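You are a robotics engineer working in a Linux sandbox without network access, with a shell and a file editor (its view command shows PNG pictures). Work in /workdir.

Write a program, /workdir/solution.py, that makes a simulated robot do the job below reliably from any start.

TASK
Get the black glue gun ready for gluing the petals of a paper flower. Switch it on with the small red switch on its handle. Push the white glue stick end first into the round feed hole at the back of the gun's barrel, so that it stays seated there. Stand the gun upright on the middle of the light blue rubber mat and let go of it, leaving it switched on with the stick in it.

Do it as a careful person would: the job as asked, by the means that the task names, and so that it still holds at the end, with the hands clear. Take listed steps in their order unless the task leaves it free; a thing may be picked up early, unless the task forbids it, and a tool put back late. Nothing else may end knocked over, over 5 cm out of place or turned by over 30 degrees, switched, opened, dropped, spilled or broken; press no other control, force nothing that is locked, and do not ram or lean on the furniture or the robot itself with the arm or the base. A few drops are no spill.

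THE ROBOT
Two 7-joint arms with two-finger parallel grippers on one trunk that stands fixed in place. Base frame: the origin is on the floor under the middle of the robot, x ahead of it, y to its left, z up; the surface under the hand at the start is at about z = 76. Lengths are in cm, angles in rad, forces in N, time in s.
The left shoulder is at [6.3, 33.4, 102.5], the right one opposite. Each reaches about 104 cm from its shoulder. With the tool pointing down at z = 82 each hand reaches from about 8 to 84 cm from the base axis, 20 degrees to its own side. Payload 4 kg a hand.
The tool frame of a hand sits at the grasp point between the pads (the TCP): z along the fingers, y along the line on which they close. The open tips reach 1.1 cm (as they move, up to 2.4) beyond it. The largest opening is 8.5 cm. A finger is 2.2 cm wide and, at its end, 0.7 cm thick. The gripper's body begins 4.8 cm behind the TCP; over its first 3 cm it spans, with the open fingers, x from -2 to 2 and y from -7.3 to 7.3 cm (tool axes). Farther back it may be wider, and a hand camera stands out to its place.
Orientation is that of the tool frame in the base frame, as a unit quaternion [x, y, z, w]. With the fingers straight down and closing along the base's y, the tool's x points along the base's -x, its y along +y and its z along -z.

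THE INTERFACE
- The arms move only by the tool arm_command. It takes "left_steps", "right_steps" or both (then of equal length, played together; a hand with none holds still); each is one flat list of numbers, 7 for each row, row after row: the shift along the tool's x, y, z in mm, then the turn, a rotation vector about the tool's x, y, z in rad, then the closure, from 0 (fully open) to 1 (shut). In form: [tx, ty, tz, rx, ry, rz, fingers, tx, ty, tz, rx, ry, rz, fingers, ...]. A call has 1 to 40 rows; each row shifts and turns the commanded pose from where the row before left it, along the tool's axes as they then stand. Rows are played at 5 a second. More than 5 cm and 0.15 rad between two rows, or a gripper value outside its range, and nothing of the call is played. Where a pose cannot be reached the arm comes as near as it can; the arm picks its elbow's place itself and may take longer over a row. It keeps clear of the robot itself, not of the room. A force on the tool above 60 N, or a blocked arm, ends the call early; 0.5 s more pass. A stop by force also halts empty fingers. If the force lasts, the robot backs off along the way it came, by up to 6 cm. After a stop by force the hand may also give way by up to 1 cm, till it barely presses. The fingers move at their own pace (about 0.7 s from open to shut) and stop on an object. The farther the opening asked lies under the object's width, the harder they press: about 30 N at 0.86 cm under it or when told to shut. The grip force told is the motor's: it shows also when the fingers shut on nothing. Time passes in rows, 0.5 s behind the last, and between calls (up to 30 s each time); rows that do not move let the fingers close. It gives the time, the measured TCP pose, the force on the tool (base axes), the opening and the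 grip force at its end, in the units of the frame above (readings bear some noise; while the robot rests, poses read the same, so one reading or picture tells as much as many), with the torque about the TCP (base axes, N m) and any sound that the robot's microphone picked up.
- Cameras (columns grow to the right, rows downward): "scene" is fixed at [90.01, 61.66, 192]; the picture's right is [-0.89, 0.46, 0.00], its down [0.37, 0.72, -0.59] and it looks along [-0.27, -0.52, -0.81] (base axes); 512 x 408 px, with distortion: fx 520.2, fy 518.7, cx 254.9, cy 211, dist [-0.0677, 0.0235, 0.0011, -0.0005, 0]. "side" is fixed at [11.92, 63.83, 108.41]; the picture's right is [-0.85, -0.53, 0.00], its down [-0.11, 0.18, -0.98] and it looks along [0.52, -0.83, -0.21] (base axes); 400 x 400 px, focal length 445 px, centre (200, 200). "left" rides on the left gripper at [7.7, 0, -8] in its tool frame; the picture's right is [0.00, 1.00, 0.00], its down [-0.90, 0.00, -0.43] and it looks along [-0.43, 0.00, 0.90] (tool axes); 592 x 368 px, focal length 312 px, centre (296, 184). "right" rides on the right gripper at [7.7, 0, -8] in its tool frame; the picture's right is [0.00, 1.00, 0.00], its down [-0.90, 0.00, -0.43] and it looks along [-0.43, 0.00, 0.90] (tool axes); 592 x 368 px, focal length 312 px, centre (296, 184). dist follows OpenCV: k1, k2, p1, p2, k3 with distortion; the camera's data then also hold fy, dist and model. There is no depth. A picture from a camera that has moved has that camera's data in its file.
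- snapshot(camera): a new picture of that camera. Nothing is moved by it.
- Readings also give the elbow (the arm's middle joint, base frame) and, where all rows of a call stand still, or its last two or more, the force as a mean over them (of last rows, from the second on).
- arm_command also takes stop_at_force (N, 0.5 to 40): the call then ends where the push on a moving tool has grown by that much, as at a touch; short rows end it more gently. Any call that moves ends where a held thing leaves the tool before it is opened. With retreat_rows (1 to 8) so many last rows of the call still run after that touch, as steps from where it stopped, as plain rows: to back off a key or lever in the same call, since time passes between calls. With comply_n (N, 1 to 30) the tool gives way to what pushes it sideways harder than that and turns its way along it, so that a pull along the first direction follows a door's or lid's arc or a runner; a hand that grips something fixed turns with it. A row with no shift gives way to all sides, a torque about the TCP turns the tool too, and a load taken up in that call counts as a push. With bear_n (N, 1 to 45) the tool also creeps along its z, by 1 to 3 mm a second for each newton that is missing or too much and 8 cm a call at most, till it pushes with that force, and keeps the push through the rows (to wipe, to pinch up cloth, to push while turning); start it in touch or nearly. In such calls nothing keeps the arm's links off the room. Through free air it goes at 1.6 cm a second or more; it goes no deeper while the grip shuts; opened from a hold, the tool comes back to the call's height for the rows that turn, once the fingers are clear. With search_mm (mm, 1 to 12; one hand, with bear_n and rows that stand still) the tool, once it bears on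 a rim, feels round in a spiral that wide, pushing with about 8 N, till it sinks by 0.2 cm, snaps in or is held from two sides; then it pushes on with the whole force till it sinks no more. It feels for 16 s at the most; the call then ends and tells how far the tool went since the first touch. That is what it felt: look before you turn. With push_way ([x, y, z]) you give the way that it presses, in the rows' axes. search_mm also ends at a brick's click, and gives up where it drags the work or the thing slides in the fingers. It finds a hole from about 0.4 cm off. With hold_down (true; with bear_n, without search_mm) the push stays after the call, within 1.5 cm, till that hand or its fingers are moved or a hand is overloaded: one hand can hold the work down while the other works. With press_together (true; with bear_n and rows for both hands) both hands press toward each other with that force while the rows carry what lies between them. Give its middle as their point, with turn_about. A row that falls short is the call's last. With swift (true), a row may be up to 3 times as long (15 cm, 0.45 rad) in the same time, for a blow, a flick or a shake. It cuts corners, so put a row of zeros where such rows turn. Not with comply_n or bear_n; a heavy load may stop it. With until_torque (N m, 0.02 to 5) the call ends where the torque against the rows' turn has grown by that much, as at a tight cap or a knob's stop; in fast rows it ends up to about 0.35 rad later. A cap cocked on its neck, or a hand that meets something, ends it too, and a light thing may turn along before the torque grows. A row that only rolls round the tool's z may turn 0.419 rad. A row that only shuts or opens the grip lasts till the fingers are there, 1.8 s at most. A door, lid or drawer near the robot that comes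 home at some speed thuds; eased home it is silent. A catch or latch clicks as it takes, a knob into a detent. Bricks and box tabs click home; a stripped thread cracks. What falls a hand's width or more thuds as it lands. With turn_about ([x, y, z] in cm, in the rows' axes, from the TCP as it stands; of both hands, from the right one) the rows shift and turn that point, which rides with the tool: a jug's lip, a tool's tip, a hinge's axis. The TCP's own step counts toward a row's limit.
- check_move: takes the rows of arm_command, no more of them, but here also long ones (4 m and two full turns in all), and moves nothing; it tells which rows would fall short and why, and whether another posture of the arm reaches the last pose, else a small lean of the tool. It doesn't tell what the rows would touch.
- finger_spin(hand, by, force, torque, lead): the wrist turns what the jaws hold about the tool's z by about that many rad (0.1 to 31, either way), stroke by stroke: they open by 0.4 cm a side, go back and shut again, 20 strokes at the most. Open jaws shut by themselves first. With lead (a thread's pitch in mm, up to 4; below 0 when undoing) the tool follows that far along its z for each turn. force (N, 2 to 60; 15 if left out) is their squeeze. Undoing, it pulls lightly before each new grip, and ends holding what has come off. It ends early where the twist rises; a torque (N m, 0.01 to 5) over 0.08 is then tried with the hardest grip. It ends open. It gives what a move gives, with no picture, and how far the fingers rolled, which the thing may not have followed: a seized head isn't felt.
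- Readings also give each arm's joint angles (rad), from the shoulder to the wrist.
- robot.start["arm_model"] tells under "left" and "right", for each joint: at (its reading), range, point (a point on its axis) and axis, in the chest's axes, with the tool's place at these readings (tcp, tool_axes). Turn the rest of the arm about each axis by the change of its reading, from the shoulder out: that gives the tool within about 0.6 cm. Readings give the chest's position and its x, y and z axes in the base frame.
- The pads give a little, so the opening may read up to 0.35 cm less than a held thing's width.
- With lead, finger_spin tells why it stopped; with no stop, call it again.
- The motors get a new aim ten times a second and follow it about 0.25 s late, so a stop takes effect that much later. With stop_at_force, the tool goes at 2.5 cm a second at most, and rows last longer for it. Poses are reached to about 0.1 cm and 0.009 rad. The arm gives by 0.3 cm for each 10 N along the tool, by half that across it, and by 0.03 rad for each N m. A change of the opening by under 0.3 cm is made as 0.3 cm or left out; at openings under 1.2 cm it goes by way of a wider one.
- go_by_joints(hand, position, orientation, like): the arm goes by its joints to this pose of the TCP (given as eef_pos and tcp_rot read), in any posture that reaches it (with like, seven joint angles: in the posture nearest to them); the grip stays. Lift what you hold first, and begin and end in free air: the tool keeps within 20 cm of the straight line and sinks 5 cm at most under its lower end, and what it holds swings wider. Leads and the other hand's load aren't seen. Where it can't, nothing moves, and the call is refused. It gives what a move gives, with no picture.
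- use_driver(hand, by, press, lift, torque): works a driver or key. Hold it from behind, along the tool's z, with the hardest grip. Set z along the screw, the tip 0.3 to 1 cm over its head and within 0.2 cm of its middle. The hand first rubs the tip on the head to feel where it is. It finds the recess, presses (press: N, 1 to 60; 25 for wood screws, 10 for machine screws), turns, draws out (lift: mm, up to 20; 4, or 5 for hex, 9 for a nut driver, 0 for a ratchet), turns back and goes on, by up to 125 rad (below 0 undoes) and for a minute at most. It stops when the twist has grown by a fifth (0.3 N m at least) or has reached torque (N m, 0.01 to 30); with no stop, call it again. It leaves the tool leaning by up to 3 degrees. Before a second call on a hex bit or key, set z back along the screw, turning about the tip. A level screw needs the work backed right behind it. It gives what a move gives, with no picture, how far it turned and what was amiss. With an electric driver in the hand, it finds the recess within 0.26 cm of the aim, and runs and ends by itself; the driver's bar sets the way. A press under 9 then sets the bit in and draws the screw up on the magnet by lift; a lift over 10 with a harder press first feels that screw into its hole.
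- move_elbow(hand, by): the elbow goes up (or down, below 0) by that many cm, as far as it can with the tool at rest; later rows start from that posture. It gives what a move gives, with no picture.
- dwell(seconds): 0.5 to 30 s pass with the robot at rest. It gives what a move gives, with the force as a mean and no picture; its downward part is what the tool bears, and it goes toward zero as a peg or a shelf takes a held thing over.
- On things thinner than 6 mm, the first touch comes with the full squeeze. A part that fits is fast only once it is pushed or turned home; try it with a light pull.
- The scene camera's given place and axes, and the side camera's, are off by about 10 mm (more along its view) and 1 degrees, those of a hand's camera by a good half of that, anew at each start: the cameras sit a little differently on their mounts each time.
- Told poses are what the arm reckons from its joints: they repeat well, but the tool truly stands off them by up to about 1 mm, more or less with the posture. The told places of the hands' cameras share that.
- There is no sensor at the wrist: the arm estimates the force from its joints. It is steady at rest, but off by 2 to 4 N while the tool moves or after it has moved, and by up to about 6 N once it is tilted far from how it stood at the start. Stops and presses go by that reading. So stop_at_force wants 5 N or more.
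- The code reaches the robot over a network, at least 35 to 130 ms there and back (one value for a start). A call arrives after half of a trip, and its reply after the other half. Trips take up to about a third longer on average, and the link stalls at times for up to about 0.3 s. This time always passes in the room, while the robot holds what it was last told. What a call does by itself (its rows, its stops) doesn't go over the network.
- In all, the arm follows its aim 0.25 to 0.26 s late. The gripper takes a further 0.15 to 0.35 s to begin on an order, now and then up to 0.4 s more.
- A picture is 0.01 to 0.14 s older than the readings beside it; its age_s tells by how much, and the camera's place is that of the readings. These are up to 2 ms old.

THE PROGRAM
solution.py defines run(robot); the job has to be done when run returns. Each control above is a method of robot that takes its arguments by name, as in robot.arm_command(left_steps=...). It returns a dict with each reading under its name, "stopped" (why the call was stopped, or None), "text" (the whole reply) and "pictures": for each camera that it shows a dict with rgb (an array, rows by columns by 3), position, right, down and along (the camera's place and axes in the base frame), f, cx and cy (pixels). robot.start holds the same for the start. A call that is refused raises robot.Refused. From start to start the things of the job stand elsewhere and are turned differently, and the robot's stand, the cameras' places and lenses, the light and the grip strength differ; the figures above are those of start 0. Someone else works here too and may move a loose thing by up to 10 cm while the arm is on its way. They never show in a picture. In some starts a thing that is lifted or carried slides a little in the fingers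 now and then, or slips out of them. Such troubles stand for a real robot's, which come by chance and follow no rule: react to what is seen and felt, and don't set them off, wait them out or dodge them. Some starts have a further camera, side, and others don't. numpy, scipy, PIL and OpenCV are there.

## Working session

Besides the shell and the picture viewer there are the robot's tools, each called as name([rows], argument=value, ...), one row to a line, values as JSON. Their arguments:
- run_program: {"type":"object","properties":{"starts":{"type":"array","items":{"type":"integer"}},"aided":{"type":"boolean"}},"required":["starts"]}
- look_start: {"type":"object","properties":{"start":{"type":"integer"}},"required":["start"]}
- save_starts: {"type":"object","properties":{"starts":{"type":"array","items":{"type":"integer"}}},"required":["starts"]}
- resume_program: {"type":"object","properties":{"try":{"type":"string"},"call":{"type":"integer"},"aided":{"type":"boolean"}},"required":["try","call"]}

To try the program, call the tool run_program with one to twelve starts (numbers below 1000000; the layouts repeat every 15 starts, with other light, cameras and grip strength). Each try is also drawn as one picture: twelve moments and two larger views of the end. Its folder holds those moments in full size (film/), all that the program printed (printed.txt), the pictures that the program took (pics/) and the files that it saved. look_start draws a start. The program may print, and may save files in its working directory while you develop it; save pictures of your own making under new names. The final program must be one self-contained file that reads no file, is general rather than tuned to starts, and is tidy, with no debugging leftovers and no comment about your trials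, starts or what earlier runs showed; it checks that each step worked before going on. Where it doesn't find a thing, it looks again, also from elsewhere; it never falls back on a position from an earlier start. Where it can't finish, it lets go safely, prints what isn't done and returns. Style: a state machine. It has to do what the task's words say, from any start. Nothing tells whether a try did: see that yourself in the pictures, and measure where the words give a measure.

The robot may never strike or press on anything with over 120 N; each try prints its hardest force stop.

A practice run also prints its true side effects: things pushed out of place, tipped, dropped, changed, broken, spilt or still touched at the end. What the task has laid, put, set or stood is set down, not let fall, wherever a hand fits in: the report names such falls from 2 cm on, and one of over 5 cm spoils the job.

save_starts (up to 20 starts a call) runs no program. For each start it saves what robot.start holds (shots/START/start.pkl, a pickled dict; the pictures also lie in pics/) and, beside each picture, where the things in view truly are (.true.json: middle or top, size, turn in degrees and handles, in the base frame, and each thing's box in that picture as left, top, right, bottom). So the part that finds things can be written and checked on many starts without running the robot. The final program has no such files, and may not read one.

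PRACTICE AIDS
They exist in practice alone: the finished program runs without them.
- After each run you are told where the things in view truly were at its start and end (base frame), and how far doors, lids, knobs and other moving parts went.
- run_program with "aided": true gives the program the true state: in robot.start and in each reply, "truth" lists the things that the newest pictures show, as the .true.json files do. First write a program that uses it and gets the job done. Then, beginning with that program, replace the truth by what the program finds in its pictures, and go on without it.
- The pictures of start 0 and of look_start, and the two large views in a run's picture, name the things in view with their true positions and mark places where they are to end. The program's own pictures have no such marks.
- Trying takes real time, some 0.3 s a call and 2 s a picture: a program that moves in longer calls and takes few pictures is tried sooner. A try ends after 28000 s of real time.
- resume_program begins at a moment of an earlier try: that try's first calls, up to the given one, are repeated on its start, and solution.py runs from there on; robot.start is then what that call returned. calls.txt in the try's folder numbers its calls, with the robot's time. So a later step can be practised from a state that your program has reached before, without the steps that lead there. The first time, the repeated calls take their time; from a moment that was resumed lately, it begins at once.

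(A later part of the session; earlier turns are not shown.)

View /workdir/v/scene_a.png

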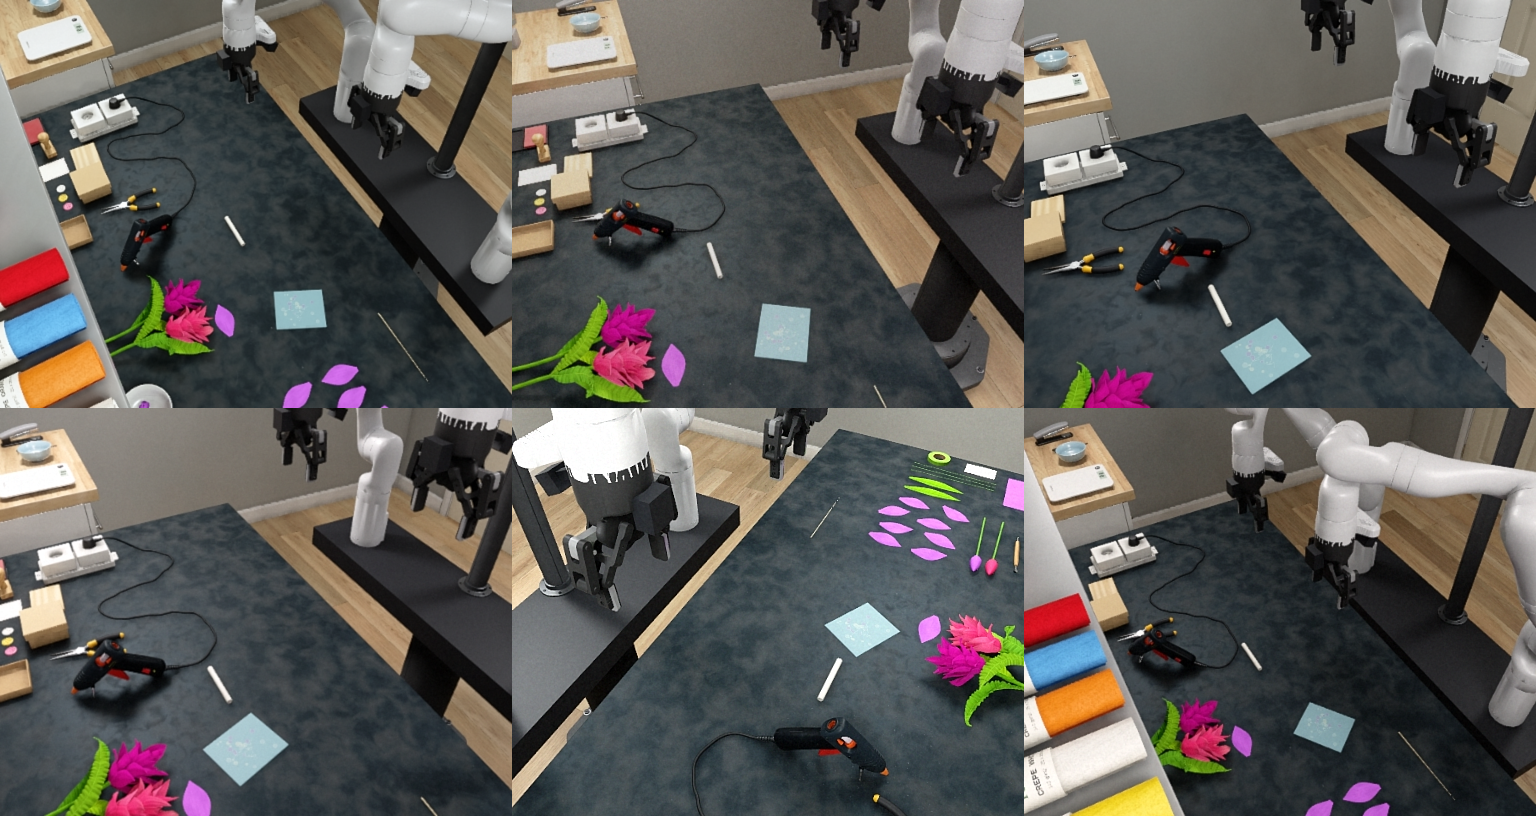

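View /workdir/v/scene_b.png

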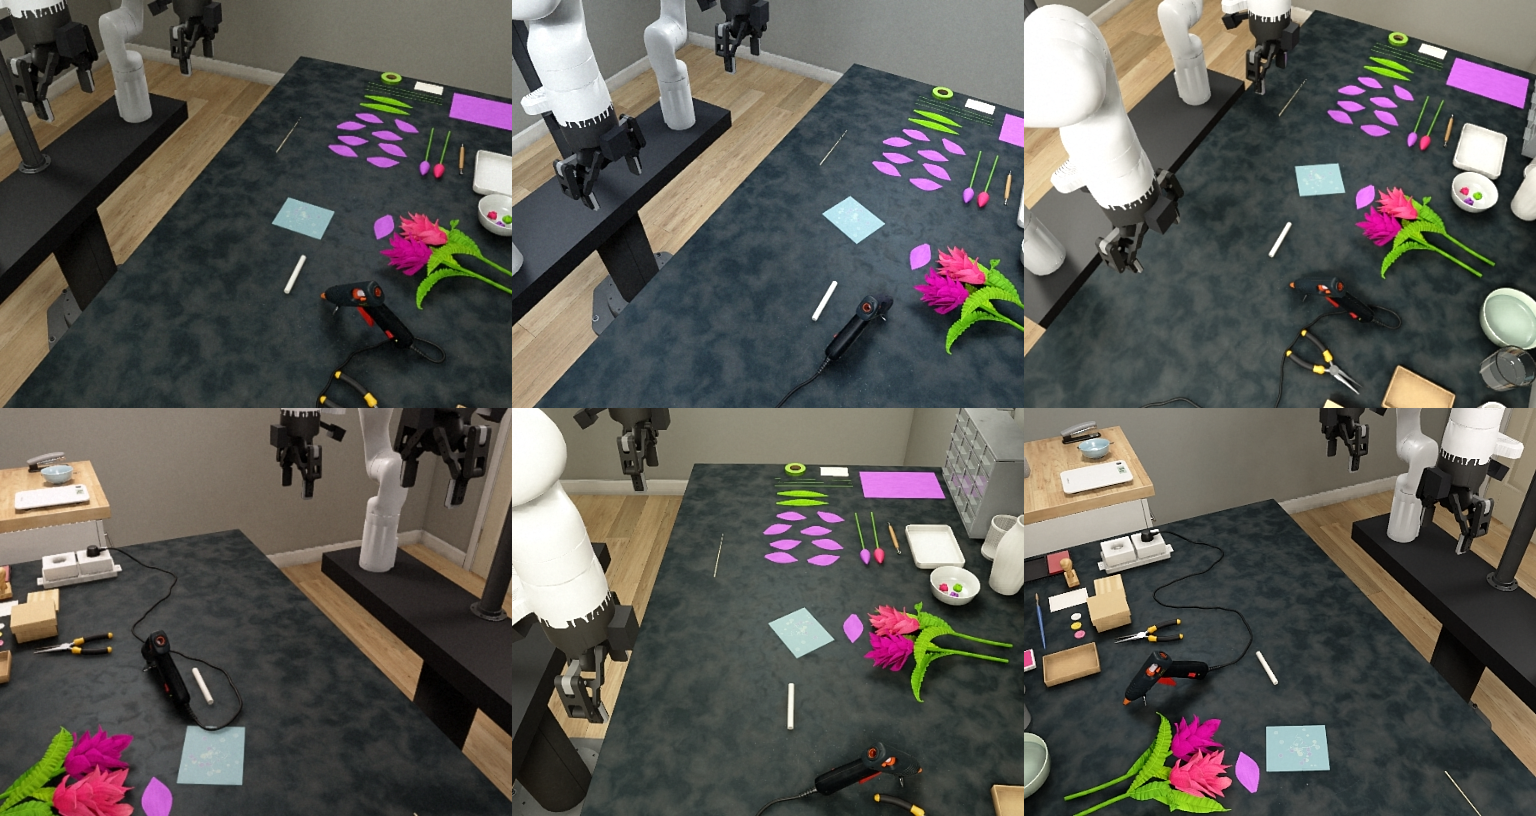

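View /workdir/v/scene_c.png

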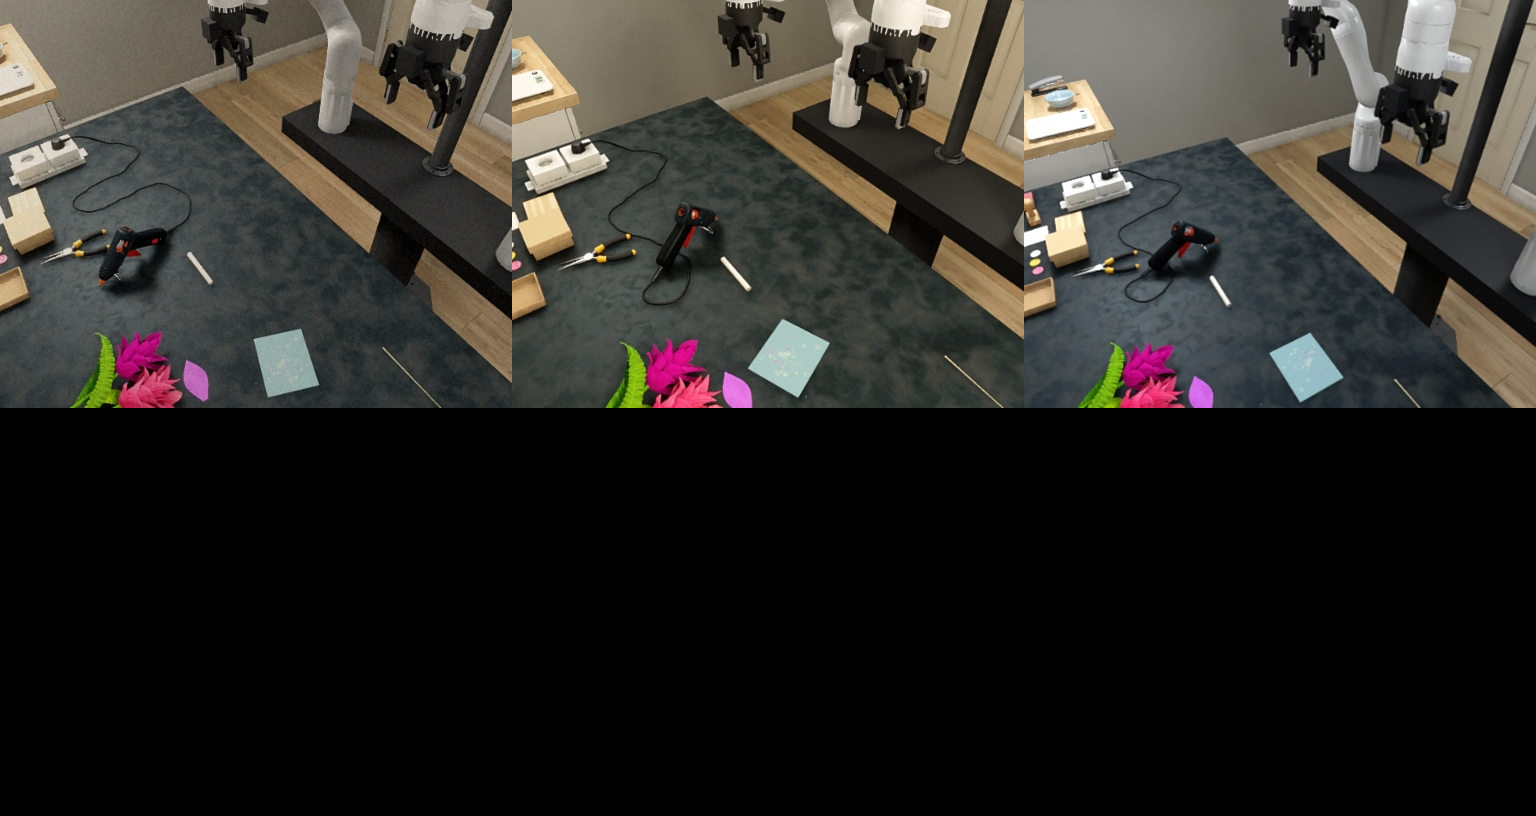

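```bash
cd /workdir; cat > lib0.py <<'E'
import numpy as np, pickle, json
from scipy.spatial.transform import Rotation as Rot
def unit(v):
    v=np.asarray(v,float); return v/np.linalg.norm(v)
def frame(z,y):
    z=unit(z); y=np.asarray(y,float); y=unit(y-z*(y@z)); return np.column_stack([np.cross(y,z),y,z])
CAM=np.array([7.7,0,-8.]); CAL=unit([-0.43,0,0.903])
class Bot:
    def __init__(s,robot):
        s.r=robot; s.last=robot.start; s.cl={'left':0.,'right':0.}; s.truth={}; s.note(robot.start); s.shots=[]
    def note(s,rep):
        s.last=rep
        tr=rep.get('truth')
        if tr:
            things = tr['things'] if isinstance(tr,dict) and 'things' in tr else tr
            try:
                for t in things: s.truth[t['name']]=t
            except Exception as e: print('truth?',tr)
        return rep
    def pose(s,h):
        return np.array(s.last[h+'_eef_pos'],float), Rot.from_quat(s.last[h+'_tcp_rot']).as_matrix()
    def rows(s,h,p1,R1,cl=None,v=4.0,w=0.13):
        p0,R0=s.pose(h)
        if cl is None: cl=s.cl[h]
        rv=Rot.from_matrix(R0.T@R1).as_rotvec()
        n=max(1,int(np.ceil(max(np.linalg.norm(p1-p0)/v,np.linalg.norm(rv)/w))))
        out=[];R=R0
        for i in range(n):
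            out.append(list(10*R.T@((p1-p0)/n))+list(rv/n)+[cl]); R=R@Rot.from_rotvec(rv/n).as_matrix()
        return out
    def move(s,h,p1,R1=None,cl=None,v=4.0,w=0.13,**k):
        if R1 is None: R1=s.pose(h)[1]
        rows=s.rows(h,np.asarray(p1,float),R1,cl,v,w)
        if cl is not None: s.cl[h]=cl
        for i in range(0,len(rows),40):
            rep=s.note(s.r.arm_command(**{h+'_steps':[float(x) for r in rows[i:i+40] for x in r]},**k))
            if rep['stopped']: print('stopped',rep['stopped']); break
        p,R=s.pose(h)
        print('move',h,'err',np.round(p-p1,2),round(np.linalg.norm(Rot.from_matrix(R.T@R1).as_rotvec()),3),'F',rep[h+'_ft_force'],'pics',list(rep.get('pictures',{})),'t',rep['clock'])
        return rep
    def snap(s,c):
        rep=s.r.snapshot(camera=c)
        tr=rep.get('truth')
        if 'left_eef_pos' in rep: s.note(rep)
        s.shots.append((c,rep['pictures'][c],tr,{k:v for k,v in rep.items() if k not in('pictures','truth')}))
        return rep['pictures'][c]
    def view(s,h,target,d,dist,right,off=0.0):
        d=unit(d); y=np.asarray(right,float); y=unit(y-d*(y@d))
        Rc=frame(d,y); 
        R=Rc@frame(CAL,[0,1,0]).T
        R=R@Rot.from_rotvec([0,off,0]).as_matrix()
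        return np.asarray(target)-d*dist-R@CAM,R
E
cat > ex1.py <<'E'
def run(robot):
    b=Bot(robot)
    print(robot.start.get('truth'))
    g=b.truth['glue gun']; c=np.array(g['centre']); a=np.radians(g['yaw'])
    ex=np.array([np.cos(a),np.sin(a),0]); ey=np.array([-np.sin(a),np.cos(a),0]); ez=np.array([0,0,1.])
    h='right'
    views=[(c,[0,0,-1],28,[0,1,0]),(c,[0,0,-1],21,[0,1,0]),(c,[0.6,0,-0.8],23,[0,1,0]),(c,[0.8,0,-0.6],23,[0,1,0]),(c,[0.5,0.4,-0.8],23,[-.4,.5,0]),(c,[0,0.7,-0.7],22,[-1,0,0]),(c,[0,0.9,-0.45],22,[-1,0,0])]
    for t,d,dist,r in views:
        p,R=b.view(h,t,d,dist,r)
        rep=b.move(h,p,R)
        b.snap(h)
    print(rep['text'])
    b.move(h,[45,-30,110],frame([0,0,-1],[0,1,0]))
    h='left'
    views=[(c,[0,0,-1],28,[0,1,0]),(c,[0.5,-0.4,-0.8],23,[.4,.5,0]),(c,[0,-0.7,-0.7],22,[1,0,0]),(c,[0,-0.9,-0.45],22,[1,0,0]),(c-4*ey-2*ez,[0,-0.9,-0.45],17,[1,0,0])]
    for t,d,dist,r in views:
        p,R=b.view(h,t,d,dist,r)
        rep=b.move(h,p,R)
        b.snap(h)
    print(b.shots[-1][3])
    pickle.dump(b.shots,open('shots.pkl','wb'))
E
cat lib0.py ex1.py > solution.py
```

```text
(no output)
```

run_program(starts=[4], aided=true)

```text
start 4: the program ran to its end; ended at 27 s after 25 calls; force stops 0; side effects: none; picture: runs/002_start4/film.png
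truly, at the start (base frame, cm): glue gun switch middle [60.0, -11.9, 79.7], turned to -12.0 degrees (shut -12.0, open 12.0); hot glue stick middle [60.0, 2.0, 76.5], turned 0.0 degrees; glue gun's feed hole top [66.8, -12.5, 84.8], turned -82.0 degrees; glue gun middle [64.2, -12.9, 82.1], turned -82.0 degrees; silicone drip mat middle [61.2, 17.2, 76.1], turned -30.0 degrees; glue gun trigger middle [66.0, -12.7, 79.5], turned to -0.0 degrees (shut 0.0, open 18.0); glue gun cord middle [60.1, -36.0, 76.8]
truly, at the end (base frame, cm): glue gun switch middle [60.0, -11.9, 79.7], turned to -12.0 degrees (shut -12.0, open 12.0); hot glue stick middle [60.0, 2.0, 76.5], turned 0.0 degrees; glue gun's feed hole top [66.8, -12.5, 84.8], turned -82.0 degrees; glue gun middle [64.2, -12.9, 82.1], turned -82.0 degrees; silicone drip mat middle [61.2, 17.2, 76.1], turned -30.0 degrees; glue gun trigger middle [66.0, -12.7, 79.5], turned to -0.0 degrees (shut 0.0, open 18.0); wire stand middle [71.2, -11.9, 76.6], turned to 0.8 degrees (shut 0.0, open 95.0); pliers handle middle [79.5, -17.6, 76.7], turned to 12.0 degrees (shut 0.0, open 24.0); long-nose pliers middle [81.8, -21.0, 76.7], turned -4.0 degrees; glue gun cord middle [60.1, -36.0, 76.8]; magenta paper flower middle [90.6, 12.6, 79.3], turned -90.0 degrees; gift box lid middle [89.0, -31.0, 79.8], turned -90.0 degrees; crepe petal middle [73.7, 23.6, 76.1], its own corners [[72.4, 26.1, 76.2], [71.8, 22.1, 76.2], [75.3, 21.7, 76.2], [75.5, 25.8, 76.2]], 100% lying open; gift box middle [89.0, -31.0, 78.2], turned -90.0 degrees; pink paper flower middle [92.5, 18.9, 79.2], turned -90.0 degrees; glue stick tray middle [100.5, -18.0, 76.9], turned -92.0 degrees
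truly, parts that move: glue gun switch turns from -12 (shut) to 12 (open) degrees: -12 at the start, -12 to -12 on the way, -12 at the end; glue gun trigger turns from 0 (shut) to 18 (open) degrees: -0 at the start, -0 to -0 on the way, -0 at the end; wire stand turns from 0 (shut) to 95 (open) degrees: 0.8 at the start, 0.8 to 0.8 on the way, 0.8 at the end; pliers handle turns from 0 (shut) to 24 (open) degrees: 12 at the start, 12 to 12 on the way, 12 at the end
 1, 'foot_top_z': [76.0, 88.2]}, {'name': 'silicone drip mat', 'centre': [61.2, 17.2, 76.1], 'size': [10.0, 12.0, 0.2], 'yaw': -30.0, 'tilt': 0, 'foot_top_z': [76.0, 76.2]}, {'name': 'glue gun trigger', 'centre': [66.0, -12.7, 79.5], 'handles': [[65.5, -12.7, 78.0]], 'moves': 'turns', 'axis': [-0.15, 0.99, 0.0], 'pivot': [68.1, -12.3, 81.2], 'now': -0.0, 'shut_open': [0.0, 18.0]}, {'name': 'glue gun cord', 'centre': [60.1, -36.0, 76.8], 'corners': [[69.8, -55.0, 82.4], [53.6, -14.9, 76.5], [47.8, -17.6, 76.3], [57.4, -53.1, 76.3]], 'top_z': 82.6}]
move right err [-7.62 -2.24  3.9 ] 0.16 F [-1.3, -0.1, -0.1] pics [] t 6.6
move right err [-6.38 -2.02  9.33] 0.162 F [-1.2, 0.2, -1.4] pics [] t 8.0
move right err [ 0.05 -0.04  0.04] 0.008 F [-1.0, 1.7, 0.4] pics [] t 9.8
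move right err [-0.01  0.05 -0.04] 0.003 F [-0.2, 1.1, -0.6] pics [] t 11.0
move right err [-0.03 -0.04 -0.06] 0.006 F [-2.3, 1.4, -1.1] pics [] t 12.9
move right err [-2.53  1.49  0.84] 0.571 F [-0.5, -0.4, -1.4] pics [] t 14.9
move right err [-2.54  4.57  3.15] 0.683 F [-0.6, -0.3, -1.3] pics [] t 15.7
clock: 15.7
left_eef_pos: [42.77, 16.86, 109.36]
left_tcp_rot: [0.001, 1.0, 0.0, 0.0]
left_ft_force: [-0.7, 1.0, 0.8]
left_ft_torque: [-0.12, -0.13, -0.05]
left_finger_gap: 8.51
left_grip_force: 0.0
left_joint angles: [-0.01, 0.258, -0.562, 1.447, 0.138, 1.475, 2.594]
left_elbow: [16.41, 33.69, 143.21]
right_eef_pos: [61.66, -17.02, 93.52]
right_tcp_rot: [-0.476, 0.869, 0.07, 0.117]
right_ft_force: [-0.6, -0.3, -1.3]
right_ft_torque: [-0.08, -0.12, 0.11]
right_finger_gap: 8.51
right_grip_force: 0.1
right_joint angles: [-0.309, 1.511, -2.152, 1.396, 1.63, 1.88, 3.06]
right_elbow: [45.48, -47.21, 105.5]
right hand out of reach, approached as far as the arm can: row 1 (row 1: joint 7 at its end (1 is at the shoulder); short by 1.0 cm and 0.122 rad)
right joints allow a turn about the tool's z of: [6.109, 0.0]
chest position: [-0.0, -0.0, 102.47]
chest axes: [[1.0, 0.0, 0.0], [0.0, 1.0, 0.0], [0.0, 0.0, 1.0]]
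move right err [ 0.06  0.03 -0.01] 0.007 F [-0.3, 0.2, -0.1] pics [] t 18.0
move left err [-11.89  14.05   4.59] 0.212 F [-1.2, -0.5, -0.6] pics [] t 20.0
move left err [0.05 0.02 0.1 ] 0.009 F [-0.9, -0.4, 1.2] pics [] t 22.1
move left err [-2.16 -1.24  0.69] 0.503 F [-0.2, -1.1, 0.4] pics [] t 24.5
move left err [-2.21 -4.25  2.92] 0.615 F [0.0, -1.0, -0.2] pics [] t 25.6
move left err [1.76 0.92 6.91] 0.61 F [-0.1, -0.9, -0.6] pics [] t 26.4
{'stopped': None, 'text': 'taken', 'taken': ''}
```

View /workdir/runs/002_start4/film.png

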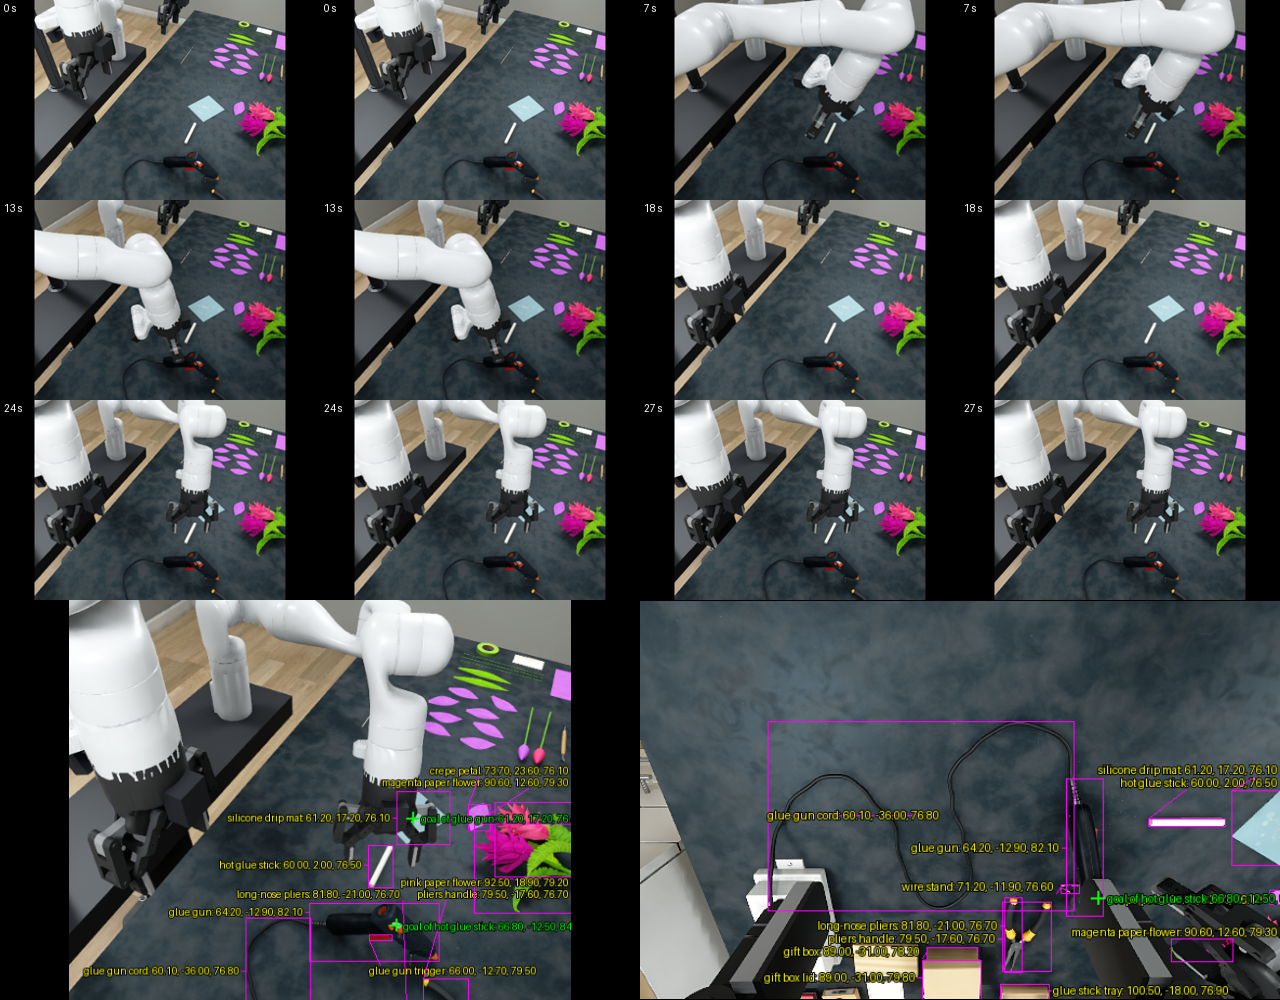

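```bash
cd /workdir; ls runs/* runs/002_start4/*; cat runs/002_start4/calls.txt | cut -c1-250; cat > mont.py <<'E'
import sys
from PIL import Image, ImageDraw
out=sys.argv[1]; cols=int(sys.argv[2]); fs=sys.argv[3:]
ims=[Image.open(f).convert('RGB') for f in fs]
w=max(i.width for i in ims); h=max(i.height for i in ims)
W=Image.new('RGB',(w*cols,h*((len(ims)+cols-1)//cols)))
for k,(i,f) in enumerate(zip(ims,fs)):
    ImageDraw.Draw(i).text((3,3),f[-40:],fill=(255,255,0)); W.paste(i,((k%cols)*w,(k//cols)*h))
W.save(out)
E
python3 mont.py v/a.png 3 $(ls runs/002_start4/pics/*.png | grep -v 000_)
```

```text
runs/002_start4/calls.txt
runs/002_start4/film.png
runs/002_start4/printed.txt
runs/002_start4/shots.pkl
runs/002_start4/solution.py

runs/002_start4:
calls.txt
film
film.png
pics
printed.txt
shots.pkl
solution.py

runs/002_start4/film:
00_0s.png
01_0s.png
02_7s.png
03_7s.png
04_13s.png
05_13s.png
06_18s.png
07_18s.png
08_24s.png
09_24s.png
10_27s.png
11_27s.png

runs/002_start4/pics:
000_left.json
000_left.png
000_right.json
000_right.png
000_scene.json
000_scene.png
000_side.json
000_side.png
003_right.json
003_right.png
005_right.json
005_right.png
007_right.json
007_right.png
009_right.json
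009_right.png
012_right.json
012_right.png
014_right.json
014_right.png
016_right.json
016_right.png
020_left.json
020_left.png
022_left.json
022_left.png
025_left.json
025_left.png
027_left.json
027_left.png
029_left.json
029_left.png
1 6.6 s arm_command
2 6.7 s snapshot
3 8.0 s arm_command
4 8.0 s snapshot
5 9.8 s arm_command
6 9.9 s snapshot
7 11.0 s arm_command
8 11.1 s snapshot
9 12.9 s arm_command
10 13.0 s snapshot
11 14.9 s arm_command
12 15.0 s snapshot
13 15.7 s arm_command
14 15.9 s snapshot
15 18.0 s arm_command
16 20.0 s arm_command
17 20.2 s snapshot
18 22.1 s arm_command
19 22.2 s snapshot
20 24.5 s arm_command
21 24.7 s snapshot
22 25.6 s arm_command
23 25.7 s snapshot
24 26.4 s arm_command
25 26.5 s snapshot
```

View /workdir/v/a.png

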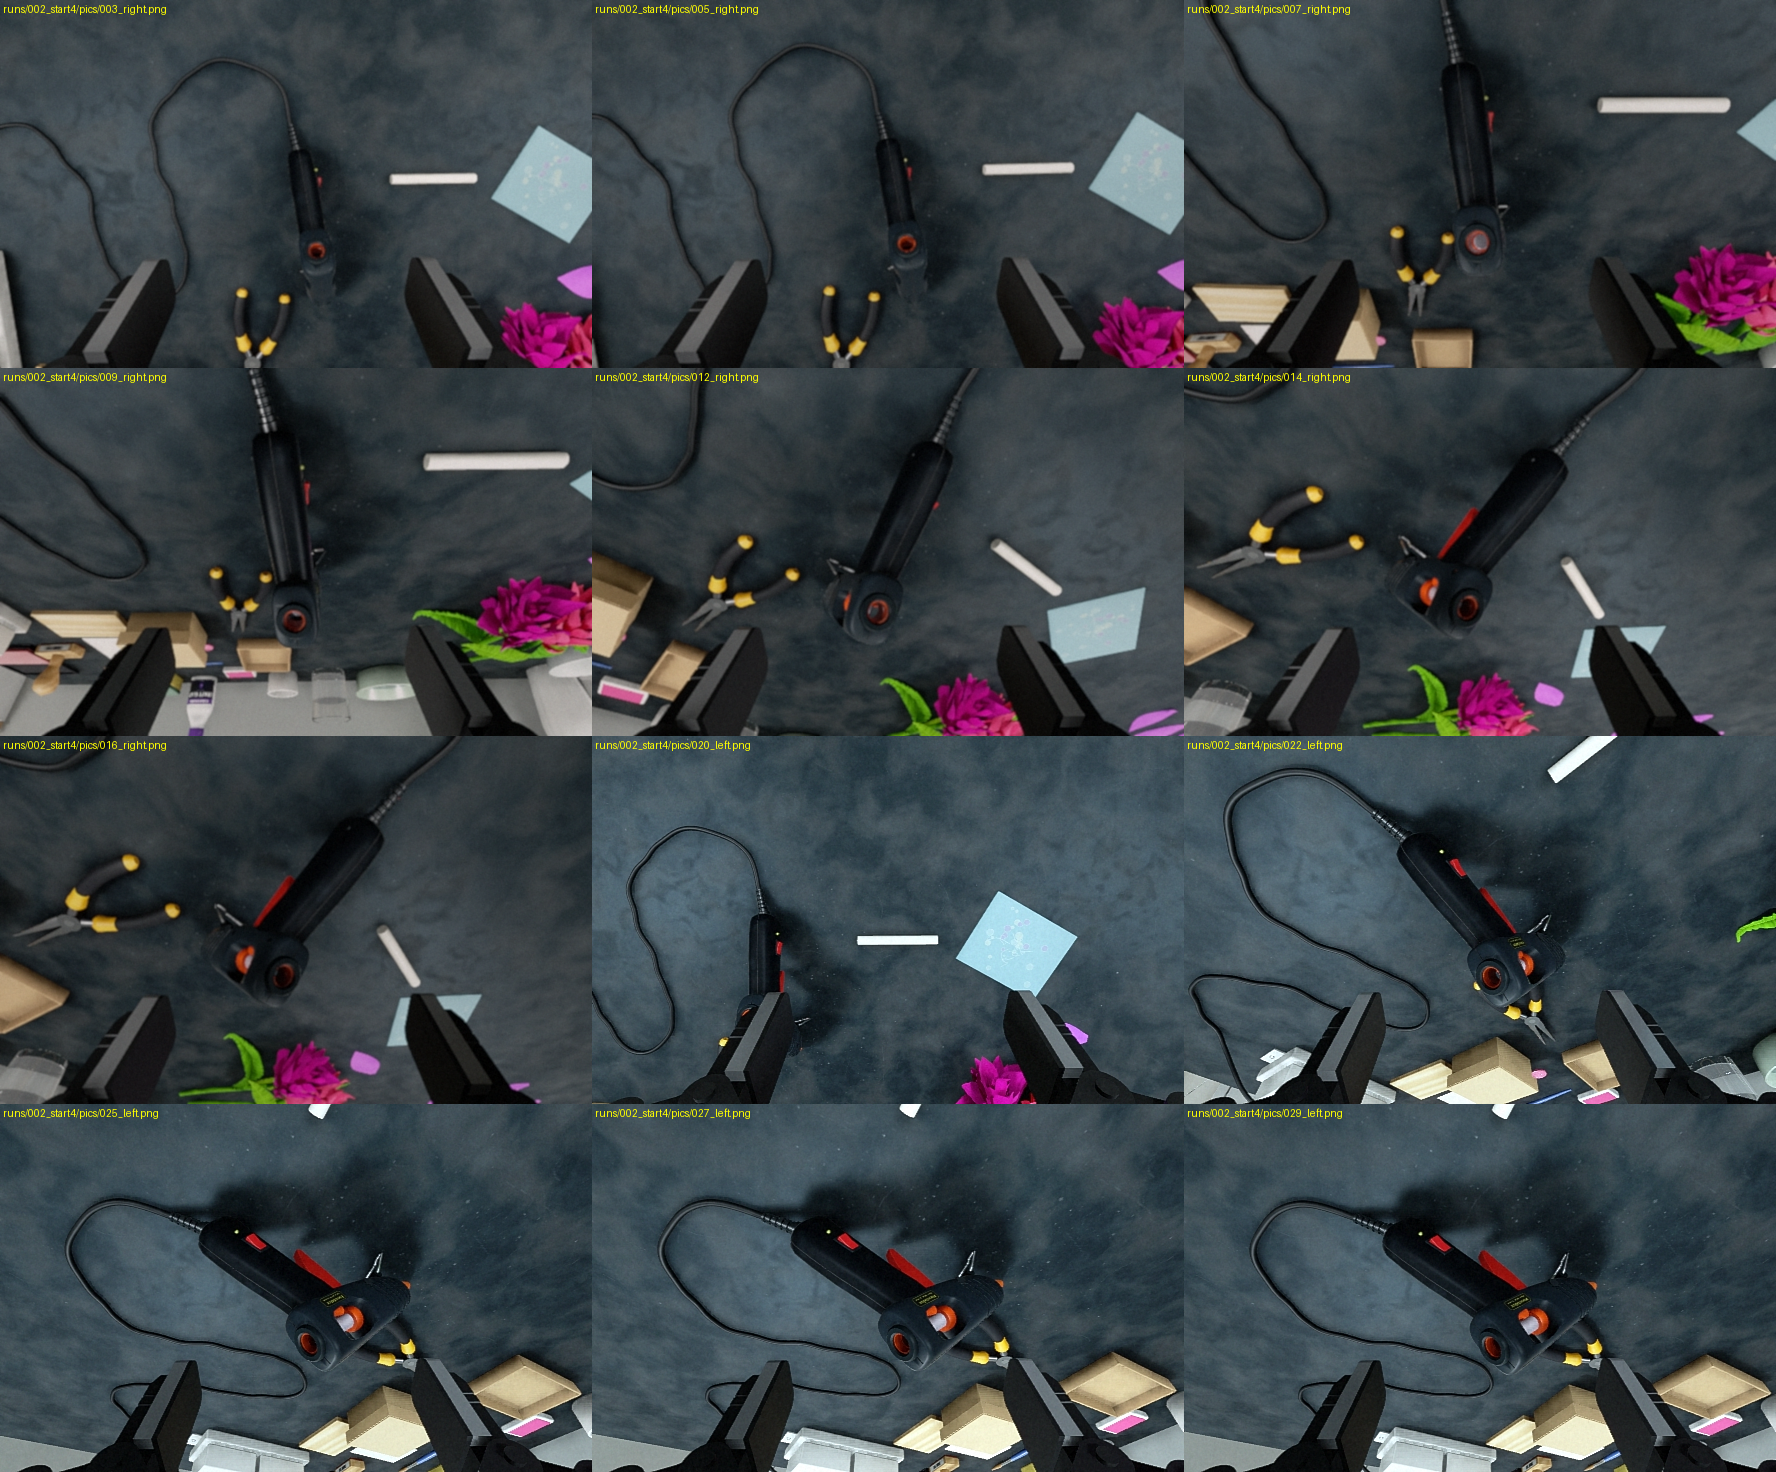

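```bash
cd /workdir; cat > crop.py <<'E'
import sys
from PIL import Image
f,x0,y0,x1,y1,k,out=sys.argv[1],*map(int,sys.argv[2:7]),sys.argv[7]
Image.open(f).crop((x0,y0,x1,y1)).resize(((x1-x0)*k,(y1-y0)*k),Image.BICUBIC).point(lambda v:255*(v/255)**0.7).save(out)
E
python3 crop.py runs/002_start4/pics/029_left.png 160 80 440 290 5 v/a.png; python3 crop.py runs/002_start4/pics/007_right.png 220 30 370 300 4 v/b.png; cat runs/002_start4/printed.txt | head -3; cat runs/002_start4/pics/029_left.json
```

```text
[{'name': 'glue gun switch', 'centre': [60.0, -11.9, 79.7], 'handles': [[60.0, -11.8, 79.7]], 'moves': 'turns', 'axis': [-0.5, -0.07, 0.86], 'pivot': [60.0, -12.1, 79.7], 'now': -12.0, 'shut_open': [-12.0, 12.0]}, {'name': 'hot glue stick', 'centre': [60.0, 2.0, 76.5], 'size': [1.1, 1.0, 10.0], 'yaw': 0.0, 'tilt': 90, 'foot_top_z': [76.0, 77.0]}, {'name': "glue gun's feed hole", 'top': [66.8, -12.5, 84.8], 'size': [1.3, 1.3], 'yaw': -82.0}, {'name': 'glue gun', 'centre': [64.2, -12.9, 82.1], 'size': [3.1, 22.3, 12.0], 'yaw': -82.0, 'tilt': 1, 'foot_top_z': [76.0, 88.2]}, {'name': 'silicone drip mat', 'centre': [61.2, 17.2, 76.1], 'size': [10.0, 12.0, 0.2], 'yaw': -30.0, 'tilt': 0, 'foot_top_z': [76.0, 76.2]}, {'name': 'glue gun trigger', 'centre': [66.0, -12.7, 79.5], 'handles': [[65.5, -12.7, 78.0]], 'moves': 'turns', 'axis': [-0.15, 0.99, 0.0], 'pivot': [68.1, -12.3, 81.2], 'now': -0.0, 'shut_open': [0.0, 18.0]}, {'name': 'glue gun cord', 'centre': [60.1, -36.0, 76.8], 'corners': [[69.8, -55.0, 82.4], [53.6, -14.9, 76.5], [47.8, -17.6, 76.3], [57.4, -53.1, 76.3]], 'top_z': 82.6}]
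move right err [-7.62 -2.24  3.9 ] 0.16 F [-1.3, -0.1, -0.1] pics [] t 6.6
move right err [-6.38 -2.02  9.33] 0.162 F [-1.2, 0.2, -1.4] pics [] t 8.0
{"position": [57.47, 0.28, 98.48], "right": [0.883, 0.4691, -0.0155], "down": [0.3569, -0.6496, 0.6713], "along": [0.3049, -0.5983, -0.7411], "f": 311.8, "cx": 296.0, "cy": 184.0, "age_s": 0.112}
```

View /workdir/v/a.png

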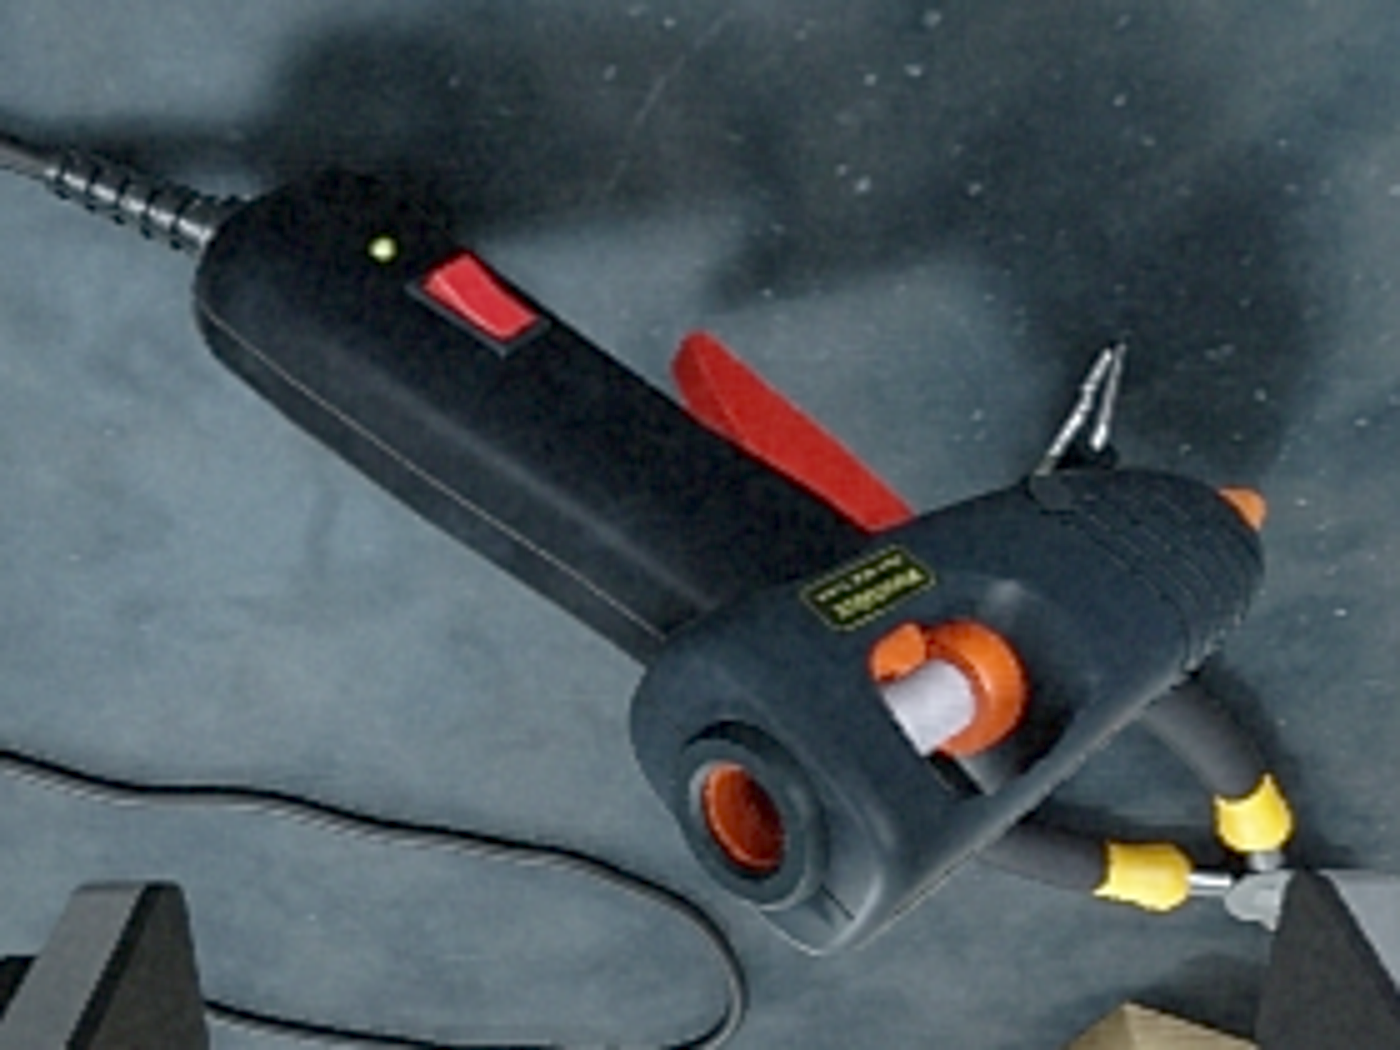

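View /workdir/v/b.png

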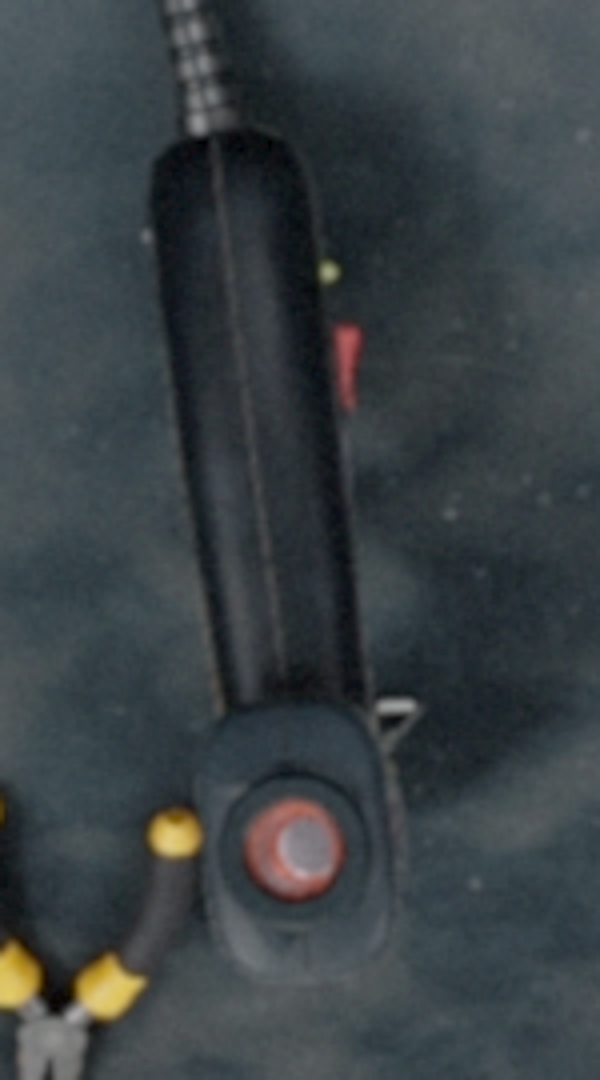

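```bash
cd /workdir; cat > kin.py <<'E'
def rot_about(a,t):
    c,s=np.cos(t),np.sin(t); x,y,z=a; C=1-c
    return np.array([[c+x*x*C,x*y*C-z*s,x*z*C+y*s],[y*x*C+z*s,c+y*y*C,y*z*C-x*s],[z*x*C-y*s,z*y*C+x*s,c+z*z*C]])
class Kin:
    def __init__(s,start,h):
        m=start['arm_model'][h]; s.o=np.array(start['chest position']); s.at=np.array(m['at']); s.rg=np.array(m['range'])
        s.pt=np.array(m['point'])+s.o; s.ax=np.array([unit(a) for a in m['axis']]); s.tcp=np.array(m['tcp'])+s.o
        s.R0=Rot.from_matrix(np.array(m['tool_axes']).T).as_matrix()
    def fk(s,q):
        R=np.eye(3); t=np.zeros(3); P=[];A=[]
        for i in range(7):
            P.append(R@s.pt[i]+t); A.append(R@s.ax[i])
            Ri=rot_about(s.ax[i],q[i]-s.at[i]); t=t+R@(s.pt[i]-Ri@s.pt[i]); R=R@Ri
        return R@s.tcp+t,R@s.R0,np.array(P),np.array(A)
    def ik(s,p,R,q0,it=60,margin=0.03):
        q=np.array(q0,float)
        for k in range(it):
            p1,R1,P,A=s.fk(q)
            e=np.r_[(p-p1)/30,Rot.from_matrix(R@R1.T).as_rotvec()]
            if np.linalg.norm(e)<1e-3: return q,True
            J=np.vstack([np.cross(A,p1-P).T/30,A.T])
            dq=J.T@np.linalg.solve(J@J.T+0.003*np.eye(6),e)
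            dq*=min(1,0.4/np.abs(dq).max())
            q=np.clip(q+dq,s.rg[:,0]+margin,s.rg[:,1]-margin)
        return q,False
    def best(s,p,R,q0):
        out=[]
        for j7 in (q0[6],2.,0.,-2.):
            q=s.at.copy(); q[6]=j7
            q,ok=s.ik(p,R,q,margin=0.08)
            if ok: out.append((np.abs(q-q0).sum(),q))
        return min(out,key=lambda x:x[0])[1] if out else None
E
cat > ex2.py <<'E'
def run(robot):
    b=Bot(robot)
    g=b.truth['glue gun']; c=np.array(g['centre']); a=np.radians(g['yaw'])
    ex=np.array([np.cos(a),np.sin(a),0]); ey=np.array([-np.sin(a),np.cos(a),0]); ez=np.array([0,0,1.])
    for h,azs in (('right',(0,35,70,98,130)),('left',(0,-40,-82,-120,-160))):
        K=Kin(robot.start,h)
        home=b.pose(h); q0=np.array(b.last[h+'_joint angles'])
        for az in azs:
            for el in (80,50,22):
                A,E=np.radians([az,el]); d=np.array([np.cos(A)*np.cos(E),np.sin(A)*np.cos(E),-np.sin(E)]); r=np.array([-np.sin(A),np.cos(A),0])
                for sg in (-1,1):
                    p,R=b.view(h,c,d,25,sg*r,off=0)
                    if p[2]<86 or (p+R@CAM)[2]<88 or (p-25*R[:,2])[2]<90: continue
                    q=K.best(p,R,np.array(b.last[h+'_joint angles']))
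                    if q is not None: break
                else:
                    print('no',h,az,el); continue
                try:
                    p0,R0=b.pose(h)
                    if p0[2]<96: b.move(h,[p0[0],p0[1],98])
                    pu=p.copy(); pu[2]=max(p[2],98)
                    rep=b.note(robot.go_by_joints(hand=h,position=list(map(float,pu)),orientation=list(map(float,Rot.from_matrix(R).as_quat())),like=list(map(float,q))))
                    b.move(h,p,R)
                    print(h,az,el,sg,np.round(q,2),b.last[h+'_joint angles'])
                    b.snap(h); b.shots[-1]+=(b.pose(h),)
                except robot.Refused as e: print('refused',h,az,el,e)
        p0,R0=b.pose(h); b.move(h,[p0[0],p0[1],102])
        rep=b.note(robot.go_by_joints(hand=h,position=list(map(float,home[0]+[-5,-10 if h=='right' else 10,0])),orientation=list(map(float,Rot.from_matrix(home[1]).as_quat())),like=list(map(float,q0))))
        print(rep['text'])
    pickle.dump(b.shots,open('shots.pkl','wb'))
E
cat lib0.py kin.py ex2.py > solution.py
```

```text
(no output)
```

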